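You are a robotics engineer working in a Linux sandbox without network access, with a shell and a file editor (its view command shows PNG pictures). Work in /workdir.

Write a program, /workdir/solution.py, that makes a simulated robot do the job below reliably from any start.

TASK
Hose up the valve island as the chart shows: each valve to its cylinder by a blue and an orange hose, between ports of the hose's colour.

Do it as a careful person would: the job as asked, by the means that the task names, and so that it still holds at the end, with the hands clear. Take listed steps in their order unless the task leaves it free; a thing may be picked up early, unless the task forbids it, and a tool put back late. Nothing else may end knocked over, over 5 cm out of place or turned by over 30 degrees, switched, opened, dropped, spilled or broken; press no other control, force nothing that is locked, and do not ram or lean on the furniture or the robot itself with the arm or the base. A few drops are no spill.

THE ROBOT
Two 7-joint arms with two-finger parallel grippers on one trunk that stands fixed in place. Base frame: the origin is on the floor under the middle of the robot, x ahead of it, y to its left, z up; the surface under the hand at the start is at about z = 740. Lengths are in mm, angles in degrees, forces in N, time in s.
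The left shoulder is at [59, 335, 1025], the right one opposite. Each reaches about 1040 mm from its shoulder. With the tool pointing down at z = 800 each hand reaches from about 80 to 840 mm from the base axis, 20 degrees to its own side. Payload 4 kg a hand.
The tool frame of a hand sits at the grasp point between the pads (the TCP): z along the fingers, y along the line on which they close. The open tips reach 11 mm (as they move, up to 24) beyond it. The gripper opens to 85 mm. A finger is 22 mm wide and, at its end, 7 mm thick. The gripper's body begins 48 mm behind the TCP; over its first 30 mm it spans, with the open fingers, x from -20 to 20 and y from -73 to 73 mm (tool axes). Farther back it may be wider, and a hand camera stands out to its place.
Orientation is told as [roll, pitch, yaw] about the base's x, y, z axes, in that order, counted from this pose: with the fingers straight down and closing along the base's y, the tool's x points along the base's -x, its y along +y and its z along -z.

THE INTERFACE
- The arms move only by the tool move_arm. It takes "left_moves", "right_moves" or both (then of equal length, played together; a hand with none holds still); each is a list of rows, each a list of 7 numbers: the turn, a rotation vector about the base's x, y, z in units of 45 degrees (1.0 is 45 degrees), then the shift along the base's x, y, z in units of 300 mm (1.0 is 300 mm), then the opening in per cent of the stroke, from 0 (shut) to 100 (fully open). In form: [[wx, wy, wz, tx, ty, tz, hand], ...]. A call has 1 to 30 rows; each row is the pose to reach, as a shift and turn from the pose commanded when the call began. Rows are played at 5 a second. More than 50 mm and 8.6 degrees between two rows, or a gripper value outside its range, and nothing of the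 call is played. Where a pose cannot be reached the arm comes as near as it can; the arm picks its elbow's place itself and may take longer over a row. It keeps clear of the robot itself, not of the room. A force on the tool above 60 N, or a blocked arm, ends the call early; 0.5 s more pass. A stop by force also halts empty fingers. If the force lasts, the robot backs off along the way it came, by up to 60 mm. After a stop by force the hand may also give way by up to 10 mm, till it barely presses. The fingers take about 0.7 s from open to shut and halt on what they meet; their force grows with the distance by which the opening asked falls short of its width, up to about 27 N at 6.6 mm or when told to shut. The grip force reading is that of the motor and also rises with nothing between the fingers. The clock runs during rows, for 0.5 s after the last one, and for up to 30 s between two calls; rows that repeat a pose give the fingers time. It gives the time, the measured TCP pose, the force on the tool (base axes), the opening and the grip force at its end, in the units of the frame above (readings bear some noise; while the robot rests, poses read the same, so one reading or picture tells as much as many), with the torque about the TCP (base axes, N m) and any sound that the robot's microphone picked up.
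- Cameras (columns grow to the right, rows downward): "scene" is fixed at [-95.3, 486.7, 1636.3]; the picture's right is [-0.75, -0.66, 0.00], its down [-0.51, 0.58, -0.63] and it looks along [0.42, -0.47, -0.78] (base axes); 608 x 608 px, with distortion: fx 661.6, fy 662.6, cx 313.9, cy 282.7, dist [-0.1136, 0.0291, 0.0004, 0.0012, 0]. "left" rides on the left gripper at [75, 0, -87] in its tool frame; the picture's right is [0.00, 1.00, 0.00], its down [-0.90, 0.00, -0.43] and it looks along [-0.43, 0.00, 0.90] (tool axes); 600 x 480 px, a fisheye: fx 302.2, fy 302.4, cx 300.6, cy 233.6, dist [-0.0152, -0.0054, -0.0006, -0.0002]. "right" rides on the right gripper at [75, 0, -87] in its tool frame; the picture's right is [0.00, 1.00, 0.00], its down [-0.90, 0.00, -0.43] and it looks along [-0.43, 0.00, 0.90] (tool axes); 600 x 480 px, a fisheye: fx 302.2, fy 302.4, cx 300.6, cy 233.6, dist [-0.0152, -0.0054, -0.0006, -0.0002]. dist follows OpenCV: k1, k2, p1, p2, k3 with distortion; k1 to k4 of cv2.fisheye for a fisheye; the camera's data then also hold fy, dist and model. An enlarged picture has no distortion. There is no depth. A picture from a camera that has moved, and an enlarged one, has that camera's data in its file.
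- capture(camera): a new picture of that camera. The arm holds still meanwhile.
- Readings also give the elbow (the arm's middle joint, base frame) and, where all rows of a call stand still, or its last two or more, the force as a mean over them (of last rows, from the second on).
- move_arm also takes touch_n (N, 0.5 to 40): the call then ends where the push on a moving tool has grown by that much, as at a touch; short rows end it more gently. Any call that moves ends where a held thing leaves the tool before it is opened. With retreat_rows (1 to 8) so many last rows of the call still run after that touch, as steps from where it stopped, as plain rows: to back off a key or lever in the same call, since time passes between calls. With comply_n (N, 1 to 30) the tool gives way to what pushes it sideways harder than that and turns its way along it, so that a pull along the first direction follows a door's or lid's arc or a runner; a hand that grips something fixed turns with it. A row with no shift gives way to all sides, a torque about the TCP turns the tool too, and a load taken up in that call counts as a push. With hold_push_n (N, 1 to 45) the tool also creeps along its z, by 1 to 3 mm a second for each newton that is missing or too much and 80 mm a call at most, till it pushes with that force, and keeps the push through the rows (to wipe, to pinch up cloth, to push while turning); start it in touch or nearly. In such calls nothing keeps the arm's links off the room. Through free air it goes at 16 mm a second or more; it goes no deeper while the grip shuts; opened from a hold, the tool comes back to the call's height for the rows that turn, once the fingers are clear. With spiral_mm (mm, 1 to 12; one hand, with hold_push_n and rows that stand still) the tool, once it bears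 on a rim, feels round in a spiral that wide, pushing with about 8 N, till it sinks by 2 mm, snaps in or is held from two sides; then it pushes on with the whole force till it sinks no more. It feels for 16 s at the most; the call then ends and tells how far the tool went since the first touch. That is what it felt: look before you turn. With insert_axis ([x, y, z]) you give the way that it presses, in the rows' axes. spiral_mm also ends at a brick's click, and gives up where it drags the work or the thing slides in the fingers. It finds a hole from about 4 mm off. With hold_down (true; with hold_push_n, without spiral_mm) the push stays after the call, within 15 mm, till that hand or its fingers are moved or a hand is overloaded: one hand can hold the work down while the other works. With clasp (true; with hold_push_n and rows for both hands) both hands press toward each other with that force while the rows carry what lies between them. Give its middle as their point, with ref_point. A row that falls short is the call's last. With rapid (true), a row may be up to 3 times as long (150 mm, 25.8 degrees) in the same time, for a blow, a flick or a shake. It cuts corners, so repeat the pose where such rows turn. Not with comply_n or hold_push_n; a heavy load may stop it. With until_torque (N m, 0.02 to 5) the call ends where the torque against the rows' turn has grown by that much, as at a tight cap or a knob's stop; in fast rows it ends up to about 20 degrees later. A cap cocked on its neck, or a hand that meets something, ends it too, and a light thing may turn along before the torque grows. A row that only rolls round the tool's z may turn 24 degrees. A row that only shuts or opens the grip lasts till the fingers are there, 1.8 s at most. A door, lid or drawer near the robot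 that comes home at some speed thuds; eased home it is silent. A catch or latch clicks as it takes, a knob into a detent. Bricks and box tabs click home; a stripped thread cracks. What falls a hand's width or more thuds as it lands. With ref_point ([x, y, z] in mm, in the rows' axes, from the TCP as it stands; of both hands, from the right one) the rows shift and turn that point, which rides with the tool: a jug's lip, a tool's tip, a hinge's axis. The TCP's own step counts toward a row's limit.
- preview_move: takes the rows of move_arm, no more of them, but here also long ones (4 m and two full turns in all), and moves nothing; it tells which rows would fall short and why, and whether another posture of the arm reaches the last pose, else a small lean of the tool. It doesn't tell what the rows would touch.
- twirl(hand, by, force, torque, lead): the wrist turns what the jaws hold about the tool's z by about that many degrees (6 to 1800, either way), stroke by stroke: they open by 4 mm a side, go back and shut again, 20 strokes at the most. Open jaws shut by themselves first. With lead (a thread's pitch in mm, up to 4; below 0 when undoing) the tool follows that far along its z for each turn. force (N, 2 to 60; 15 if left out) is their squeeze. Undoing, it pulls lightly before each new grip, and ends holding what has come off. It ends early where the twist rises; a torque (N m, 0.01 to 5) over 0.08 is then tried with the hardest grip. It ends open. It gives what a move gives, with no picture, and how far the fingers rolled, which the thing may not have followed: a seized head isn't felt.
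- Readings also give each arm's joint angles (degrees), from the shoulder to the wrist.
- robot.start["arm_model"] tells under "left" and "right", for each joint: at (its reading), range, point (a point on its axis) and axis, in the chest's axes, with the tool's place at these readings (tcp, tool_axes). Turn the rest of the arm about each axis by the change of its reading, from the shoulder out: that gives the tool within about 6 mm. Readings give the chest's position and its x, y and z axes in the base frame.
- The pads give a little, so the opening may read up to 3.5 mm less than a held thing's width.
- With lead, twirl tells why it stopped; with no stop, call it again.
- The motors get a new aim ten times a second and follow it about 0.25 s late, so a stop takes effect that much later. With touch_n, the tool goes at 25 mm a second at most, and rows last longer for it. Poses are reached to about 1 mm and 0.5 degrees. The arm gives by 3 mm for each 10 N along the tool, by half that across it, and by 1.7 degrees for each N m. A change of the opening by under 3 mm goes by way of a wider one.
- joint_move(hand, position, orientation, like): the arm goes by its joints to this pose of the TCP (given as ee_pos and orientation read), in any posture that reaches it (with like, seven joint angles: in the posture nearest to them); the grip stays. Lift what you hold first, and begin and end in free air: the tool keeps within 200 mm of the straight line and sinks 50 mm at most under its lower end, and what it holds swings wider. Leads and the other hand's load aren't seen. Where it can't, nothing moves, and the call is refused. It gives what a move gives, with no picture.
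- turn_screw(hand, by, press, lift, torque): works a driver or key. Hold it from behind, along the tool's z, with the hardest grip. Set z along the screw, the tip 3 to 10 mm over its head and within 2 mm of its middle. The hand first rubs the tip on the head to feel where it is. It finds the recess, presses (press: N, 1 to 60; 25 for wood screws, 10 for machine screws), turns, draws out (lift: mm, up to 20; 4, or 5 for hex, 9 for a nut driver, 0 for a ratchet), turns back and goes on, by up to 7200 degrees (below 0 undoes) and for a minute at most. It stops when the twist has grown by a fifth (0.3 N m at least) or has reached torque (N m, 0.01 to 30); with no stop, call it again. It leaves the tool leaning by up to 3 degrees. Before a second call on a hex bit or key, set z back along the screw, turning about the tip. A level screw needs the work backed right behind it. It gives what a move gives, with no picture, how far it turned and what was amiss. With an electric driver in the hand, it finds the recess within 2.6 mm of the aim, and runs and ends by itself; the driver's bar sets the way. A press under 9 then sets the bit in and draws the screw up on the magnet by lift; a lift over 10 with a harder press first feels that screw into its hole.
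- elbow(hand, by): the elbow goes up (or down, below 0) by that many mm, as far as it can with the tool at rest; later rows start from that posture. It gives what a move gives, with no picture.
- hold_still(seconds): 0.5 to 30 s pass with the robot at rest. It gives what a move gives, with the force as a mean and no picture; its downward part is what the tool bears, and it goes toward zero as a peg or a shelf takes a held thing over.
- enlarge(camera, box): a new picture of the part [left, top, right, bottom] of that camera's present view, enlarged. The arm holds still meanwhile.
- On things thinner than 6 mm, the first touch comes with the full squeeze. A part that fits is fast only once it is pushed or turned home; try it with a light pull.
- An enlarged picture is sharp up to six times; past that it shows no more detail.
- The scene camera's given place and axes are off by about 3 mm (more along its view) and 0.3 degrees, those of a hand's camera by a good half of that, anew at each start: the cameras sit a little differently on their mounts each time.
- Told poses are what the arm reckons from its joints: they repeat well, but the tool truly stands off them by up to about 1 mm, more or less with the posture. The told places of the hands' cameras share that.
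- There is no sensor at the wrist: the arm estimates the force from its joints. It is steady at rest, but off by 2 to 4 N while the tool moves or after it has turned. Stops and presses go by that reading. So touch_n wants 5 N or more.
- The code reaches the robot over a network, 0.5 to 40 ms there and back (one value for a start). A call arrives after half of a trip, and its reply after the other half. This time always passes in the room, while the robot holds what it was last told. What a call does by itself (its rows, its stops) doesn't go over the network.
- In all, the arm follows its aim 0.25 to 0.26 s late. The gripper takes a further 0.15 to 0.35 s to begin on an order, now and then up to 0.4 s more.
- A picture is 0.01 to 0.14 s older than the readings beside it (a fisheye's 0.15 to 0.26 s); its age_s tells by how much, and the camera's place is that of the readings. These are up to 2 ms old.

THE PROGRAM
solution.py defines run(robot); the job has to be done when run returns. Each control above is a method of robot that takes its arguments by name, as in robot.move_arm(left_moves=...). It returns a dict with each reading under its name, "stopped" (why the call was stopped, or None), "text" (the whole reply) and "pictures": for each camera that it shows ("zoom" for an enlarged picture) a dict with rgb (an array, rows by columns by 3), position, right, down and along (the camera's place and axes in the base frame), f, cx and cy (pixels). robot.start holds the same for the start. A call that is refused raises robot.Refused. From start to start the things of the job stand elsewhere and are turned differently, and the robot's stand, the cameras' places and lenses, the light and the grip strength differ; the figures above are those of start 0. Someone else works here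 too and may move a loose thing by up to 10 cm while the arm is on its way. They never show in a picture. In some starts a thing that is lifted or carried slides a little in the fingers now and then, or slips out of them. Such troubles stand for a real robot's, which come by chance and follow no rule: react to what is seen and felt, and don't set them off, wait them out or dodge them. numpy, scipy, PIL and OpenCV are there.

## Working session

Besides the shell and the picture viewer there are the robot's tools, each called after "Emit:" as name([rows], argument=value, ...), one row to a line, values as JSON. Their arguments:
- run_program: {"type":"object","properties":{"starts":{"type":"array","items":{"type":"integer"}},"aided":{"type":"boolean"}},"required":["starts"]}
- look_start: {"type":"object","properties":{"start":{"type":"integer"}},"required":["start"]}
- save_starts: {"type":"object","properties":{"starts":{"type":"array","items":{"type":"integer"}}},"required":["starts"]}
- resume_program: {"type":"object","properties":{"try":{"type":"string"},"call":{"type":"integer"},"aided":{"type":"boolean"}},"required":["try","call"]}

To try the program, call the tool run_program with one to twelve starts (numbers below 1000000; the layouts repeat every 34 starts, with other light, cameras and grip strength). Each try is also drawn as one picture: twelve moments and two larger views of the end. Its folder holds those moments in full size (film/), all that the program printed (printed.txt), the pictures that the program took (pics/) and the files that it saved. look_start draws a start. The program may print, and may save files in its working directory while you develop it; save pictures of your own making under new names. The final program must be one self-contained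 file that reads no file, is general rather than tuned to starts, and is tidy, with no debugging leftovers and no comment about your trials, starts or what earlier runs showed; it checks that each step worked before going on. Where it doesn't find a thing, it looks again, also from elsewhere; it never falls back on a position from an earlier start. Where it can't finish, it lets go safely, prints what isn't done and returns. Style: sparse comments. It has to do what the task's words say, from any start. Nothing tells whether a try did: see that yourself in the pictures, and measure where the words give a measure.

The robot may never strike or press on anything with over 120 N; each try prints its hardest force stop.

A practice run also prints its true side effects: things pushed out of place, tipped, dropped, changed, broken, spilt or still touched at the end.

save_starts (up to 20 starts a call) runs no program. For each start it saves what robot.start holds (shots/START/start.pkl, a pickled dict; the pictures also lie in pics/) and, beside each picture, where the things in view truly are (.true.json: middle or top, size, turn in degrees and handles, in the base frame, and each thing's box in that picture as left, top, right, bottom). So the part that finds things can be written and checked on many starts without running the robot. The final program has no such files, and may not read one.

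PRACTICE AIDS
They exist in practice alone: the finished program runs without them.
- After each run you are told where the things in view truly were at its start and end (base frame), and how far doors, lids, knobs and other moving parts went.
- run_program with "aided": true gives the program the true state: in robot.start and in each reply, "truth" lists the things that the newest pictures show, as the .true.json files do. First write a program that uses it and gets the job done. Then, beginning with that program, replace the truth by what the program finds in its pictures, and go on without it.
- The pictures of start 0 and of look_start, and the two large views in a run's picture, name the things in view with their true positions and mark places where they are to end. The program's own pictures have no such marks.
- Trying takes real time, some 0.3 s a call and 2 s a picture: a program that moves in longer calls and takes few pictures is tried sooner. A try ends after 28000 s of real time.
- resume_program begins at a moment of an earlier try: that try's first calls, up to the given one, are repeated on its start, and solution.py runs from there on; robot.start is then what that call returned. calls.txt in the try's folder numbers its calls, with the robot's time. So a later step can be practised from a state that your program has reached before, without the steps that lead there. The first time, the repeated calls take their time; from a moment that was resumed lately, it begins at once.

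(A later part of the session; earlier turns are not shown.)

```bash
cd /workdir; ls; wc -l src/*; cat build.sh; cat src/a_base.py src/b_kin.py
```

```text
__pycache__
base0.py
build.sh
cam0.py
dev.py
ex1.py
ex2.py
ex3.py
ex4.py
fp.py
kin0.py
lg.py
mont.py
pic.py
pics
pics.py
poses.pkl
runs
shots
solution.py
src
src_v1
start0
t1.py
t10.py
t11.py
t12.py
t13.py
t14.py
t15.py
t16.py
t17.py
t18.py
t19.py
t2.py
t20.py
t21.py
t22.py
t3.py
t4.py
t5.py
t6.py
t7.py
t8.py
t9.py
tmp
tw.py
  245 src/a_base.py
   44 src/b_kin.py
  113 src/c_ports.py
  282 src/d_plan.py
  267 src/e_plugs.py
    6 src/f_chart.py
   88 src/g_hold.py
  416 src/h_job.py
   31 src/z_rec.py
 1492 total
cat src/[a-y]_*.py src/z_rec.py > solution.py && python3 -m py_compile solution.py && wc -l solution.py
"""Hoses up a valve island by its chart.

Both hand cameras are calibrated on the ports. Each plug is then taken off the table with a slanted
hand, stood upright, pressed into its port until it snaps and tried with a light pull.
"""

import itertools
from types import SimpleNamespace

import cv2
import numpy as np
from scipy import ndimage
from scipy.optimize import least_squares
from scipy.spatial import cKDTree
from scipy.spatial.transform import Rotation

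HANDS = ("left", "right")
SIDE = {"left": 1, "right": -1}
UP = np.array([0.0, 0.0, 1.0])
DOWN_POSE = np.diag([-1.0, 1.0, -1.0])
TABLE = 740.0

# Sizes of the parts, in mm.
BODY, STEM, COLLAR, BEVEL = 22.0, 13.0, 8.0, 0.8
FLATS, CORNERS = 14.0, 16.1
HOSE, HOSE_RADIUS = 330.0, 2.1
TETHER, HANGING = 266.0, 368.0
BLOCK_HEIGHT, PLATE_HEIGHT = 48.3, 8.0
RING_INNER, RING_OUTER, ROW_GAP = 6.0, 10.3, 40.0


class GiveUp(Exception):
    pass


def unit(v):
    v = np.asarray(v, float)
    return v / (np.linalg.norm(v, axis=-1, keepdims=True) + 1e-12)


def norm(v):
    return np.linalg.norm(v, axis=-1)


def turn(axis, degrees):
    return Rotation.from_rotvec(unit(axis) * np.radians(degrees)).as_matrix()


def heading(degrees):
    return np.array([np.cos(np.radians(degrees)), np.sin(np.radians(degrees)), 0.0])


def bearing(v):
    return np.degrees(np.arctan2(v[1], v[0]))


def wrap(degrees):
    return (degrees + 180.0) % 360.0 - 180.0


def level(v):
    return np.asarray(v, float) * [1, 1, 0]


def attitude(yaw, pitch=0.0):
    """The tool pointing down, its fingers swung ahead by pitch, then turned by yaw."""
    return turn(UP, yaw) @ turn([0, 1, 0], -pitch) @ DOWN_POSE


def between(a, b):
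    return Rotation.from_matrix(b @ a.T).as_rotvec(degrees=True)


def subdivide(poses, step, swing):
    """Poses along a path, at most step mm and swing degrees apart, without the first."""
    out = []
    for (p0, r0), (p1, r1) in zip(poses, poses[1:]):
        w = between(r0, r1)
        n = int(max(1, np.ceil(norm(p1 - p0) / step), np.ceil(norm(w) / swing)))
        parts = np.arange(1, n + 1)[:, None] / n
        turns = Rotation.from_rotvec(parts * w, degrees=True).as_matrix()
        out += [(p0 + (p1 - p0) * t, r @ r0) for t, r in zip(parts, turns)]
    return out


class View:
    """A picture with its camera model; fix is the camera's correction in the tool frame."""

    def __init__(self, picture, tool=None, fix=None):
        self.picture, self.tool = picture, tool
        self.rgb = picture["rgb"]
        u, _, vt = np.linalg.svd(np.array([picture[k] for k in ("right", "down", "along")], float))
        self.axes, self.origin = u @ vt, np.array(picture["position"], float)
        if fix is not None:
            self.origin = self.origin + tool[1] @ fix[:3]
            self.axes = self.axes @ Rotation.from_rotvec(tool[1] @ fix[3:], degrees=True).as_matrix().T
        self.focal = np.array([picture["f"], picture.get("fy", picture["f"])], float)
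        self.centre = np.array([picture["cx"], picture["cy"]], float)
        self.fisheye = picture.get("model") == "fisheye"
        self.dist = np.array(picture.get("dist", np.zeros(5)), float)
        self._tints, self._chromas = None, {}

    def _spread(self, t):
        t2, k = t * t, self.dist
        return 1 + t2 * (k[0] + t2 * (k[1] + t2 * (k[2] + t2 * k[3])))

    def pixel(self, points):
        q = (np.asarray(points, float) - self.origin) @ self.axes.T
        if self.fisheye:
            r = norm(q[..., :2]) + 1e-9
            t = np.minimum(np.arctan2(r, q[..., 2]), 1.5)
            return q[..., :2] * (t * self._spread(t) / r)[..., None] * self.focal + self.centre
        x = q[..., :2] / np.maximum(q[..., 2:], 1e-3)
        k1, k2, p1, p2, k3 = self.dist
        a, b = x[..., 0], x[..., 1]
        r2 = np.minimum(a * a + b * b, 2.0)
        g = 1 + r2 * (k1 + r2 * (k2 + r2 * k3))
        x = np.stack([a * g + 2 * p1 * a * b + p2 * (r2 + 2 * a * a),
                      b * g + p1 * (r2 + 2 * b * b) + 2 * p2 * a * b], -1)
        return x * self.focal + self.centre

    def ray(self, pixels):
        x = (np.asarray(pixels, float) - self.centre) / self.focal
        if self.fisheye:
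            d = norm(x) + 1e-9
            t = d
            for _ in range(6):
                t = d / self._spread(t)
            return np.concatenate([x * (np.sin(t) / d)[..., None], np.cos(t)[..., None]], -1) @ self.axes
        if self.dist.any():
            x = cv2.undistortPoints(x.reshape(-1, 1, 2), np.eye(3), self.dist).reshape(x.shape)
        return unit(np.concatenate([x, np.ones(x.shape[:-1] + (1,))], -1)) @ self.axes

    def on_level(self, pixels, z):
        d = self.ray(pixels)
        return self.origin + d * (z - self.origin[2]) / np.minimum(d[..., 2:], -1e-3)

    def sample(self, image, points):
        uv = self.pixel(points).astype(np.float32)
        grid = uv if uv.ndim == 3 else uv.reshape(-1, 1, 2)
        out = cv2.remap(image, grid[..., 0], grid[..., 1], cv2.INTER_LINEAR)
        return out.reshape(uv.shape[:-1] + image.shape[2:])

    def shows(self, points, margin=4):
        uv = self.pixel(points)
        size = np.array(self.rgb.shape[1::-1])
        inside = ((uv > margin) & (uv < size - margin)).all(-1)
        return inside & (norm((uv - self.centre) / self.focal) < 1.05)

    def tint(self, colour):
        """Per pixel, about 1 on a thing of that colour and 0 off it."""
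        if self._tints is None:
            r, g, b = cv2.split(np.log(cv2.GaussianBlur(self.rgb.astype(np.float32), (0, 0), 0.6) + 10))
            self._tints = {"orange": np.clip((r - g - 0.14) / 0.4, 0, 1),
                           "blue": np.clip(np.minimum((b - r + 0.05) / 0.8, (b - g + 0.02) / 0.36), 0, 1)}
        return self._tints[colour]

    def chroma(self, colour):
        """Like tint, but it falls off evenly across a blurred edge."""
        if colour not in self._chromas:
            rgb = cv2.GaussianBlur(self.rgb.astype(np.float32), (0, 0), 0.8)
            mix = np.float32({"blue": (-0.6, -0.4, 1.0), "orange": (1.0, -1.1, 0.0)}[colour])
            self._chromas[colour] = rgb @ mix / np.sqrt(rgb.max(2) + 10)
        return self._chromas[colour]


class Rig:
    """The robot, moved by absolute poses."""

    def __init__(self, robot):
        self.robot, self.now = robot, dict(robot.start)
        self.opening = {h: min(85.0, robot.start[h + "_width"]) for h in HANDS}
        self.fix = dict.fromkeys(HANDS)
        self.start_pose = {h: self.pose(h) for h in HANDS}

    def call(self, name, **arguments):
        reply = getattr(self.robot, name)(**arguments)
        self.now.update({k: v for k, v in reply.items() if k.startswith(HANDS)})
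        return reply

    def pose(self, hand):
        angles = Rotation.from_euler("xyz", self.now[hand + "_orientation"], degrees=True)
        return np.array(self.now[hand + "_ee_pos"], float), angles.as_matrix() @ DOWN_POSE

    def joints(self, hand):
        return np.array(self.now[hand + "_joint angles"], float)

    def width(self, hand):
        return self.now[hand + "_width"]

    def rows(self, hand, poses):
        p0, r0 = self.pose(hand)
        grip = float(np.clip(self.opening[hand] / 0.85, 0, 100))
        return [[*(between(r0, r) / 45).tolist(), *((p - p0) / 300).tolist(), grip] for p, r in poses]

    def play(self, hand, rows, goal, **options):
        """Gives None if the rows took the hand to the goal, else the reason why not."""
        stop = self.call("move_arm", **{hand + "_moves": rows}, **options)["stopped"]
        p, r = self.pose(hand)
        return stop or ("fell short" if norm(p - goal[0]) > 4 or norm(between(r, goal[1])) > 3 else None)

    def move(self, hand, poses, step=40.0, swing=7.5, **options):
        """Follows the poses; gives None on arrival, else the reason why not."""
        todo = subdivide([self.pose(hand)] + list(poses), step, swing)
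        while todo:
            part, todo = subdivide([self.pose(hand), todo[0]], 49.0, 8.4) + todo[1:20], todo[20:]
            stop = self.play(hand, self.rows(hand, part + ([] if todo else part[-1:] * 2)), part[-1], **options)
            if stop:
                return stop
        return None

    def glide(self, hand, poses, step=36.0):
        """Like move, but it gains and loses speed over the time in which a hanging hose swings to and fro."""
        todo = subdivide([self.pose(hand)] + list(poses), step, 6.5)
        easing = np.convolve(np.ones(5) / 5, np.ones(6) / 6)
        for part in np.array_split(np.arange(len(todo)), -(-len(todo) // 20)):
            rows = np.array(self.rows(hand, [todo[i] for i in part]))
            steps = np.diff(rows[:, :6], axis=0, prepend=0)
            eased = np.cumsum([np.convolve(column, easing) for column in steps.T], 1).T
            stop = self.play(hand, [[*row, rows[0, 6]] for row in eased.tolist()], todo[part[-1]])
            if stop:
                return stop
        return None

    def grip(self, hand, opening):
        self.opening[hand] = opening
        return self.call("move_arm", **{hand + "_moves": self.rows(hand, [self.pose(hand)] * 3)})

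    def mounted(self, hand, picture):
        """The picture as a view from the hand's present pose; the camera's mount is taken as rigid."""
        first, (p0, r0), (p, r) = self.robot.start["pictures"][hand], self.start_pose[hand], self.pose(hand)
        place = {k: r @ r0.T @ first[k] for k in ("right", "down", "along")}
        place["position"] = p + r @ r0.T @ (first["position"] - p0)
        return View({**picture, **place}, (p, r), self.fix[hand])

    def look(self, hand, target=None, radius=0.0):
        """A new picture, enlarged around the target if there is one."""
        if target is None:
            return self.mounted(hand, self.robot.capture(camera=hand)["pictures"][hand])
        camera = self.mounted(hand, self.robot.start["pictures"][hand])
        half = camera.focal * np.arctan2(radius, norm(target - camera.origin))
        size = np.array(camera.rgb.shape[1::-1])
        middle = np.clip(camera.pixel(target), 10, size - 10)
        box = [*np.maximum(middle - half, 0), *np.minimum(middle + half, size)]
        return self.mounted(hand, self.robot.enlarge(camera=hand, box=[int(v) for v in box])["pictures"]["zoom"])


class Arm:
    """Joint model of one arm; all methods take many postures at once."""

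    def __init__(self, model, reading):
        axes = np.array(reading["chest axes"], float).T
        chest = np.array(reading["chest position"], float)
        self.zero = np.array(model["at"], float)
        self.low, self.high = np.array(model["range"], float).T
        self.points = np.array(model["point"]) @ axes.T + chest
        self.axes = unit(np.array(model["axis"]) @ axes.T)
        self.tcp = axes @ model["tcp"] + chest
        self.tool = axes @ np.array(model["tool_axes"]).T
        self.cross = np.array([np.cross(np.eye(3), a) for a in self.axes])

    def forward(self, q):
        angle = np.radians(q - self.zero)
        r, t = np.tile(np.eye(3), (len(q), 1, 1)), np.zeros((len(q), 3))
        points, axes = [], []
        for i, k in enumerate(self.cross):
            a = angle[:, i, None, None]
            points.append(r @ self.points[i] + t)
            axes.append(r @ self.axes[i])
            r = r @ (np.eye(3) + np.sin(a) * k + (1 - np.cos(a)) * (k @ k))
            t = points[-1] - r @ self.points[i]
        return r @ self.tcp + t, r @ self.tool, np.stack(points, 1), np.stack(axes, 1)

    def approach(self, q, p, r, rounds=2):
        """Least joint motion toward the poses; gives the postures and how far they fall short."""
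        for _ in range(rounds + 1):
            at, tool, points, axes = self.forward(q)
            error = np.hstack([(p - at) / 300, Rotation.from_matrix(r @ tool.transpose(0, 2, 1)).as_rotvec()])
            if _ == rounds:
                return q, 300 * norm(error)
            jacobian = np.concatenate([np.cross(axes, at[:, None] - points) / 300, axes], -1)
            free = np.ones(q.shape + (1,))
            for _ in range(2):
                j = jacobian * free
                step = j @ np.linalg.solve(j.transpose(0, 2, 1) @ j + 1e-3 * np.eye(6), error[..., None])
                step = np.degrees(step[..., 0])
                free[((q >= self.high) & (step > 0)) | ((q <= self.low) & (step < 0))] = 0
            step *= np.minimum(1, 25 / (np.abs(step).max(1, keepdims=True) + 1e-9))
            q = np.clip(q + step, self.low, self.high)
```

```bash
cd /workdir; cat src/c_ports.py src/d_plan.py
```

```text
class Grid:
    """A level raster in which rows run against ahead and columns against left."""

    def __init__(self, origin, ahead, ahead_span, left_span, size):
        self.origin, self.ahead, self.left = level(origin), ahead, np.cross(UP, ahead)
        self.top, self.edge, self.size = ahead_span[1], left_span[1], size
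        self.shape = (int(np.ptp(ahead_span) / size), int(np.ptp(left_span) / size))

    def point(self, rows, columns, z):
        a = self.top - np.asarray(rows, float)[..., None] * self.size
        b = self.edge - np.asarray(columns, float)[..., None] * self.size
        return self.origin + a * self.ahead + b * self.left + z * UP

    def points(self, z):
        return self.point(*np.indices(self.shape), z)


def peaks(score, least, apart):
    top = (score == ndimage.maximum_filter(score, apart)) & (score > least)
    found = []
    for at in sorted(np.argwhere(top), key=lambda at: -score[tuple(at)]):
        if all(norm(at - other) > apart / 2 for other in found):
            found.append(at)
    return found


def find_rings(view, colour, z):
    """Middles of the coloured rings that the view shows at height z."""
    grid = Grid(np.zeros(3), heading(0), (300, 900), (-750, 450), 1.0)
    tint = view.sample(view.tint(colour), grid.points(z))
    r = np.hypot(*np.mgrid[-15:16, -15:16])
    zones = (r > RING_INNER + 0.5) & (r < RING_OUTER - 0.5), r < RING_INNER - 2, (r > RING_OUTER + 2) & (r < 15)
    ring, hole, outside = (cv2.filter2D(tint, -1, (zone / zone.sum()).astype(np.float32)) for zone in zones)
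    score = np.minimum(ring - hole, ring - 2 * outside)
    return [grid.point(*at, z) for at in peaks(score, 0.15, 21)]


def ring_middle(view, colour, guess):
    """Middle of the ring near guess, or None unless all of the ring shows."""
    angles = np.radians(np.arange(0, 360, 10))
    spokes = np.stack([np.cos(angles), np.sin(angles), 0 * angles], -1)
    radii = np.arange(2.5, 14.5, 0.25)
    for _ in range(5):
        points = guess + spokes[:, None] * radii[:, None]
        tint = view.sample(view.tint(colour), points)
        height = tint.max(1)
        if height.min() < 0.3 or not view.shows(points).all():
            return None
        weight = np.clip(tint - 0.35 * height[:, None], 0, None)
        radius = weight @ radii / weight.sum(1)
        shift = 2 * (radius[:, None] * spokes).mean(0)
        guess = guess + shift
    if radius.std() > 0.6 or abs(radius.mean() - (RING_INNER + RING_OUTER) / 2) > 1.3:
        return None
    return guess


def find_port_pairs(views, z):
    """The (orange, blue) port pairs that stand in one line, from left to right."""
    rings = {}
    for colour in ("orange", "blue"):
        groups = []
        for p in (p for view in views for p in find_rings(view, colour, z)):
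            group = next((g for g in groups if norm(g[0] - p) < 15), None)
            groups.append([p]) if group is None else group.append(p)
        rings[colour] = [np.mean(g, 0) for g in groups]
    pairs = np.array([(o, b) for o in rings["orange"] for b in rings["blue"]
                      if abs(norm(b - o) - ROW_GAP) < 5]).reshape(-1, 2, 3)
    best = pairs[:0]
    for a, b in itertools.combinations(pairs, 2):
        ahead = unit(np.cross(a[0] - b[0], UP))
        ahead *= np.sign(ahead @ (a[1] - a[0]))
        line = pairs[(np.abs((pairs[:, 0] - a[0]) @ ahead) < 6) & (unit(pairs[:, 1] - pairs[:, 0]) @ ahead > 0.97)]
        best = max(best, line, key=len)
    return best[np.argsort(-best[:, 0, 1])]


def calibrate(views, pairs):
    """Fits the ports and both cameras' mounts to the views (hand, view); gives them and each port's count."""
    ports = pairs.reshape(-1, 3).copy()
    n = len(ports)
    fix = np.zeros((2, 6))
    for _ in range(3):
        seen = []
        for hand, view in views:
            fixed = View(view.picture, view.tool, fix[HANDS.index(hand)])
            middles = [ring_middle(fixed, ("orange", "blue")[i % 2], p) for i, p in enumerate(ports)]
            index = [i for i, m in enumerate(middles) if m is not None]
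            seen.append((index, fixed.pixel(np.reshape([middles[i] for i in index], (-1, 3)))))

        def unpack(x):
            return np.column_stack([x[:2 * n].reshape(n, 2), np.full(n, x[2 * n])]), x[2 * n + 1:].reshape(-1, 6)

        def misfit(x):
            places, shifts = unpack(x)
            sizes = [(norm(places[1::2] - places[::2]).mean() - ROW_GAP) / 0.01, (places[0, 2] - TABLE - BLOCK_HEIGHT) / 0.6]
            out = [sizes, (shifts[:2] / [1.5, 1.5, 1.5, 0.2, 0.2, 0.2]).ravel(),
                   (shifts[2:] / [0.4, 0.4, 0.4, 0.06, 0.06, 0.06]).ravel(), (places - ports).ravel() / 30]
            for k, ((hand, view), (index, pixels)) in enumerate(zip(views, seen)):
                moved = View(view.picture, view.tool, shifts[HANDS.index(hand)] + shifts[2 + k])
                out.append((moved.pixel(places[index]) - pixels).ravel() / 0.25)
            return np.concatenate(out)

        guess = np.concatenate([ports[:, :2].ravel(), ports[:1, 2], fix.ravel(), np.zeros(6 * len(views))])
        guess = least_squares(misfit, guess, method="lm").x
        fit = least_squares(misfit, guess, loss="soft_l1", f_scale=2.0, x_scale="jac", max_nfev=15)
        ports, shifts = unpack(fit.x)
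        fix = shifts[:2]
    counts = np.bincount([i for index, _ in seen for i in index], minlength=n)
    dbg("calibration", np.std(fit.fun[-2 * counts.sum():]) * 0.25, shifts[2:, :3].std(0), counts)
    return ports.reshape(-1, 2, 3), dict(zip(HANDS, fix)), counts


def box_distance(points, low, high):
    """Signed distance from the points to the nearest of the boxes."""
    out = np.maximum(low - points[..., None, :], points[..., None, :] - high)
    return (norm(np.maximum(out, 0)) + np.minimum(out.max(-1), 0)).min(-1)


def finger_reach(opening):
    return 24.0 - 13.0 * (max(opening - 10.0, 0.0) / 75.0) ** 2


def hand_balls(opening):
    """The hand as balls (x, y, z, radius) in the tool frame."""
    y, tip = opening / 2, finger_reach(opening)
    half = [(x, y + 3.5, tip - back, 3.5) for x in (-7.5, 0, 7.5) for back in (3.5, 11, 19)]
    half += [(x, y + 7, tip - back, 7) for x in (-5, 5) for back in (27, 37)]
    half += [(0, y + 13, tip - 52, 14), (0, 0.5 * y + 20, -52, 21), (0, 0.3 * y + 46, -68, 19), (55, 25, -165, 32)]
    middle = [(0, 0, -92, 42), (0, 0, -125, 42), (83, 0, -99, 25), (60, 0, -115, 25), (-52, 0, -115, 28)]
    middle += [(0, 0, z, 50) for z in (-170, -220, -270, -310)]
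    return np.array(half + [(a, -b, c, r) for a, b, c, r in half] + middle, float)


class Bench:
    """The plate with its ports and what stands around it; local axes are ahead, left and up."""

    def __init__(self, pairs):
        self.pairs = pairs
        flat = (pairs - pairs.mean(0))[..., :2].reshape(-1, 2)
        left = np.linalg.svd(flat)[2][0]
        self.left = np.append(left * np.sign(left[1]), 0.0)
        self.ahead = np.cross(self.left, UP)
        self.axes = np.array([self.ahead, self.left, UP])
        across = pairs[:, 0] @ self.left
        first = int(np.argmin(across[:-2] - across[2:]))
        self.valves = [first, first + 1, first + 2]
        self.cylinders = [i for i in range(len(pairs)) if i not in self.valves]
        self.origin = level(pairs[first + 1, 0])
        self.top = pairs[..., 2].mean()
        self.table = self.top - BLOCK_HEIGHT
        self.filled, self.arches, self.clutter = set(), [], np.zeros((0, 3))

    def local(self, points):
        return (np.asarray(points, float) - self.origin) @ self.axes.T

    def world(self, ahead, left, z):
        return self.origin + np.array([ahead, left, z]) @ self.axes

    def port(self, key):
        return self.pairs[key[0], ("orange", "blue").index(key[1])]

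    def solid_distance(self, points):
        u = self.local(self.pairs[:, 0])[:, 1]
        boxes = [(-53, u.min() - 50, 0, 66, u.max() + 52, self.table + PLATE_HEIGHT)]
        boxes += [(-36, left - 30, 0, 82, left + 30, self.top) for left in u]
        for ahead, left, _ in (self.local(self.port(key)) for key in self.filled):
            boxes.append((ahead - 8, left - 8, 0, ahead + 8, left + 8, self.top + BODY + COLLAR))
        boxes, p = np.array(boxes), self.local(points)
        ahead, left, height = p[..., 0], p[..., 1], p[..., 2] - self.table
        chart = np.maximum(np.maximum(0.89 * (80 - ahead) + 0.45 * height, height - 285), np.abs(left) - 450)
        return np.min([box_distance(p, boxes[:, :3], boxes[:, 3:]), height, chart, 800 - left, 440 - ahead], 0)

    def add_arch(self, first, second):
        a, b = (self.port(key) + (BODY + COLLAR) * UP for key in (first, second))
        t = np.linspace(0, np.pi, 30)[:, None]
        rise = np.sqrt(max(HOSE ** 2 - norm(b - a) ** 2, 0)) * 0.4
        self.arches.append(a + (b - a) * (1 - np.cos(t)) / 2 + rise * np.sin(t) * UP)

    def arch_distance(self, points):
        if not self.arches:
            return np.full(points.shape[:-1], 1e3)
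        return cKDTree(np.vstack(self.arches)).query(points)[0]


class Planner:
    """Rates paths of a hand by how the arm would follow them, and takes the arm to where they begin."""

    TRUNK = (np.array([[-85, -425, 820], [-70, -70, 0], [-20, -35, 0], [-90, -170, 1480]], float),
             np.array([[145, 425, 897], [90, 70, 897], [60, 35, 1500], [150, 170, 1800]], float))
    COMFORT = np.array([20.0, 15.0, 20.0, 9.0, 20.0, 15.0, 20.0])

    def __init__(self, rig):
        self.rig, self.bench = rig, None
        start = rig.robot.start
        self.arms = {h: Arm(start["arm_model"][h], start) for h in HANDS}
        self.seeds = np.random.default_rng(0).uniform(-1, 1, (120, 7)) * [120, 60, 120, 30, 170, 100, 170]
        self.seeds += [0, 25, 0, 95, 0, 0, 0]
        self.parked = {}

    def limbs(self, hand, q):
        """Points along the upper arm, the forearm and the hand."""
        tcp, _, points, _ = self.arms[hand].forward(q)
        t = np.array([0.25, 0.5, 0.75, 1.0])[:, None]
        ends = points[:, 1], points[:, 3], points[:, 5], tcp + 0.2 * (points[:, 5] - tcp)
        return np.concatenate([a[:, None] + (b - a)[:, None] * t for a, b in zip(ends, ends[1:])], 1)

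    def strain(self, hand, q, other=None):
        """The cost of postures: joints near their ends and links near things."""
        arm, peer = self.arms[hand], HANDS[hand == "left"]
        margin = np.minimum(q - arm.low, arm.high - q)
        limbs = self.limbs(hand, q)
        peer_limbs = self.limbs(peer, (self.rig.joints(peer) if other is None else other)[None])[0]
        posts = np.array([self.arms[h].points[1] - z * UP for h in HANDS for z in (0, 80)])
        own = np.concatenate([limbs[:, :4], np.broadcast_to(posts, (len(q), 4, 3))], 1)
        gaps = [box_distance(limbs[:, 1:], *self.TRUNK).min(1) - 55,
                norm(limbs[:, :, None] - peer_limbs).min((1, 2)) - 135,
                norm(limbs[:, 7:, None] - own[:, None]).min((1, 2)) - 115]
        if self.bench:
            gaps.append(self.bench.solid_distance(limbs[:, :9]).min(1) - 65)
        gap = np.min(gaps, 0)
        cost = (np.maximum(1 - margin / self.COMFORT, 0) ** 2).sum(1) * 10 + np.maximum(1 - gap / 50, 0) ** 2 * 10
        cost += np.maximum(1150 - limbs[:, 3, 2], 0) / 40
        return np.where((margin.min(1) < 1) | (gap < 0), np.inf, cost)

    def postures(self, hand, pose):
        """Different postures of the arm that reach the pose."""
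        seeds = np.vstack([self.rig.joints(hand), self.seeds])
        q, short = self.arms[hand].approach(seeds, *pose, rounds=22)
        kept = []
        for one in q[short < 1]:
            if all(np.abs(one - other).max() > 18 for other in kept):
                kept.append(one)
        return np.array(kept).reshape(-1, 7)

    @staticmethod
    def sampled(paths, step=35.0, swing=7.0):
        """Paths with equally many waypoints as arrays of finely spaced poses."""
        p = np.array([[pose[0] for pose in path] for path in paths])
        r = np.array([[pose[1] for pose in path] for path in paths])
        places, turns = [p[:, 0]], [r[:, 0]]
        for k in range(p.shape[1] - 1):
            shift = p[:, k + 1] - p[:, k]
            w = Rotation.from_matrix(r[:, k + 1] @ r[:, k].transpose(0, 2, 1)).as_rotvec(degrees=True)
            n = int(np.ceil(max(norm(shift).max() / step, norm(w).max() / swing, 1)))
            for t in np.arange(1, n + 1) / n:
                places.append(p[:, k] + t * shift)
                turns.append(Rotation.from_rotvec(t * w, degrees=True).as_matrix() @ r[:, k])
        return np.stack(places, 1), np.stack(turns, 1)

    def hand_cost(self, paths, opening):
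        """Per path, the cost of the hand's nearness to solid things and to laid hoses."""
        if self.bench is None:
            return np.zeros(len(paths))
        p, r = self.sampled(paths, 15.0)
        balls = hand_balls(opening)
        centres = p[:, :, None] + np.einsum("nkij,bj->nkbi", r, balls[:, :3])
        gap = np.array([(self.bench.solid_distance(c) - balls[:, 3]).min() for c in centres])
        brush = np.maximum(8 - (self.bench.arch_distance(centres) - balls[:, 3]).min((1, 2)), 0)
        return np.where(gap < 0, np.inf, brush ** 2 / 60)

    def follow(self, hand, paths, q, which, other=None):
        """Runs posture q[i] along paths[which[i]]; gives the costs and the last postures."""
        p, r = self.sampled(paths)
        q, worst = q.copy(), np.zeros(len(q))
        for k in range(p.shape[1]):
            live = np.flatnonzero(np.isfinite(worst))
            if not len(live):
                break
            new, short = self.arms[hand].approach(q[live], p[which[live], k], r[which[live], k])
            jump = np.maximum(np.abs(new - q[live]).max(1) - 15, 0) / 4
            cost = np.where(short > 6, np.inf, self.strain(hand, new, other) + jump)
            q[live], worst[live] = new, np.maximum(worst[live], cost)
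        return worst, q

    def choose(self, hand, opening, beginning, endings, extra):
        """The best (cost, index of the ending, first posture) for paths that begin alike; None if there is none."""
        other, base = self.parked[HANDS[hand == "left"]], self.hand_cost([beginning], opening)[0]
        starts = self.postures(hand, beginning[0]) if np.isfinite(base) else []
        if not len(starts):
            return None
        early, middles = self.follow(hand, [beginning], starts, np.zeros(len(starts), int), other)
        paths = [beginning[-1:] + ending for ending in endings]
        which, first = np.indices((len(paths), len(starts))).reshape(2, -1)[:, np.tile(np.isfinite(early), len(paths))]
        if not len(which):
            return None
        late, _ = self.follow(hand, paths, middles[first], which, other)
        total = base + np.maximum(early[first], late) + np.array(extra)[which]
        total += np.abs(starts[first] - self.rig.joints(hand)).max(1) / 200
        best, tried = (np.inf,), set()
        for i in np.argsort(total):
            if total[i] < best[0] and which[i] not in tried:
                tried.add(which[i])
                cost = total[i] + self.hand_cost([paths[which[i]]], opening)[0]
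                best = min(best, (cost, which[i], starts[first[i]]), key=lambda b: b[0])
        return best if len(best) > 1 else None

    def direct(self, hand, paths):
        """Costs and last postures for following each path from where the arm is."""
        paths = [[self.rig.pose(hand)] + list(path) for path in paths]
        q = np.tile(self.rig.joints(hand), (len(paths), 1))
        worst, q = self.follow(hand, paths, q, np.arange(len(paths)))
        return worst + self.hand_cost(paths, self.rig.opening[hand]), q

    def swing_is_clear(self, hand, start, goal):
        q = start + np.linspace(0, 1, 25)[:, None] * (goal - start)
        tcp, tool, _, _ = self.arms[hand].forward(q)
        limbs = self.limbs(hand, q)
        if self.bench is None:
            return True
        balls = hand_balls(self.rig.opening[hand])
        centres = tcp[:, None] + np.einsum("kij,bj->kbi", tool, balls[:, :3])
        gap = np.minimum(self.bench.solid_distance(centres), self.bench.arch_distance(centres)) - balls[:, 3]
        return gap[1:].min() > 10 and self.bench.solid_distance(limbs).min() > 62

    def swing(self, hand, q, pose=None):
        """Takes the arm to posture q by its joints."""
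        if not self.swing_is_clear(hand, self.rig.joints(hand), q):
            return False
        p, r = pose or [x[0] for x in self.arms[hand].forward(q[None])[:2]]
        angles = Rotation.from_matrix(r @ DOWN_POSE).as_euler("xyz", degrees=True)
        try:
            self.rig.call("joint_move", hand=hand, position=p.tolist(), orientation=angles.tolist(), like=q.tolist())
        except self.rig.robot.Refused:
            return False
        return norm(self.rig.pose(hand)[0] - p) < 8

    def go(self, hand, pose, posture=None):
        """Takes an empty hand through free air to the pose, in that posture if one is given."""
        cost, q = self.direct(hand, [[pose]])
        if cost[0] < 6 and (posture is None or np.abs(q[0] - posture).max() < 8):
            if self.rig.move(hand, [pose], step=48, swing=8.3) is None:
                return True
        if posture is None:
            q = self.postures(hand, pose)
            cost = self.strain(hand, q) + np.abs(q - self.rig.joints(hand)).max(1) / 60 if len(q) else []
            choices = [q[i] for i in np.argsort(cost)[:4] if np.isfinite(cost[i])]
        else:
            choices = [posture]
        if any(self.swing(hand, q, pose) for q in choices):
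            return True
        if not choices or hand not in self.parked or not self.swing(hand, self.parked[hand]):
            return False
        return any(self.swing(hand, q, pose) for q in choices)

    def choose_parking(self):
        for hand in HANDS:
            pose = np.array([300.0, 410.0 * SIDE[hand], 1220.0]), attitude(180)
            q = self.postures(hand, pose)
            self.parked[hand] = q[np.argmin(np.abs(q[:, 2:5:2]).sum(1) + np.abs(q[:, 0]) + np.abs(q[:, 6]))]

    def is_parked(self, hand):
        return np.abs(self.rig.joints(hand) - self.parked[hand]).max() < 25

    def park(self, hand):
        """Takes the hand up and to its own side, out of the other's way."""
        goal = self.parked[hand]
        if self.is_parked(hand) or self.swing(hand, goal):
            return True
        p, r = (x[0] for x in self.arms[hand].forward(goal[None])[:2])
        here, tool = self.rig.pose(hand)
        upright = attitude(bearing(tool[:, 1]) - 90)
        ways = [[(np.array([*at[:2], max(here[2], z)]), turned)]
                for z in (1100, 1200) for at in (here, (here + p) / 2, p) for turned in (tool, upright)]
        costs, ends = self.direct(hand, ways)
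        for i in np.argsort(costs):
            if np.isfinite(costs[i]) and self.swing_is_clear(hand, ends[i], goal):
                self.rig.move(hand, ways[i], step=48)
                break
        return self.swing(hand, goal) or self.go(hand, (p, r))

    def viewing_pose(self, hand, eye, target, yaw):
        """The pose from which the camera at eye has the target in the part that the fingers leave free."""
        picture = self.rig.robot.start["pictures"][hand]
        start = self.rig.start_pose[hand]
        mount = start[1].T @ (picture["position"] - start[0])
        sight = start[1].T @ unit(picture["along"] - 0.33 * np.array(picture["down"]))
        r = attitude(yaw)
        r = Rotation.align_vectors([unit(target - eye)], [r @ sight])[0].as_matrix() @ r
        return eye - r @ mount, r

    def view_from(self, hand, eyes, target, yaws=range(0, 360, 30)):
        """Takes the hand's camera to the first of the eyes that it can reach, aimed at the target."""
        for eye in eyes:
            poses = [self.viewing_pose(hand, eye, target, yaw) for yaw in yaws]
            poses.sort(key=lambda pose: norm(between(pose[1], self.rig.pose(hand)[1])))
            cost = self.direct(hand, [[pose] for pose in poses])[0] + np.arange(len(poses)) * 0.5
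            best = int(np.argmin(cost))
            order = [best] if cost[best] < 6 else range(len(poses))
            free = self.hand_cost([[pose] for pose in poses], self.rig.opening[hand]) == 0
            if any(free[i] and self.go(hand, poses[i]) for i in order):
                return True
        return False
```

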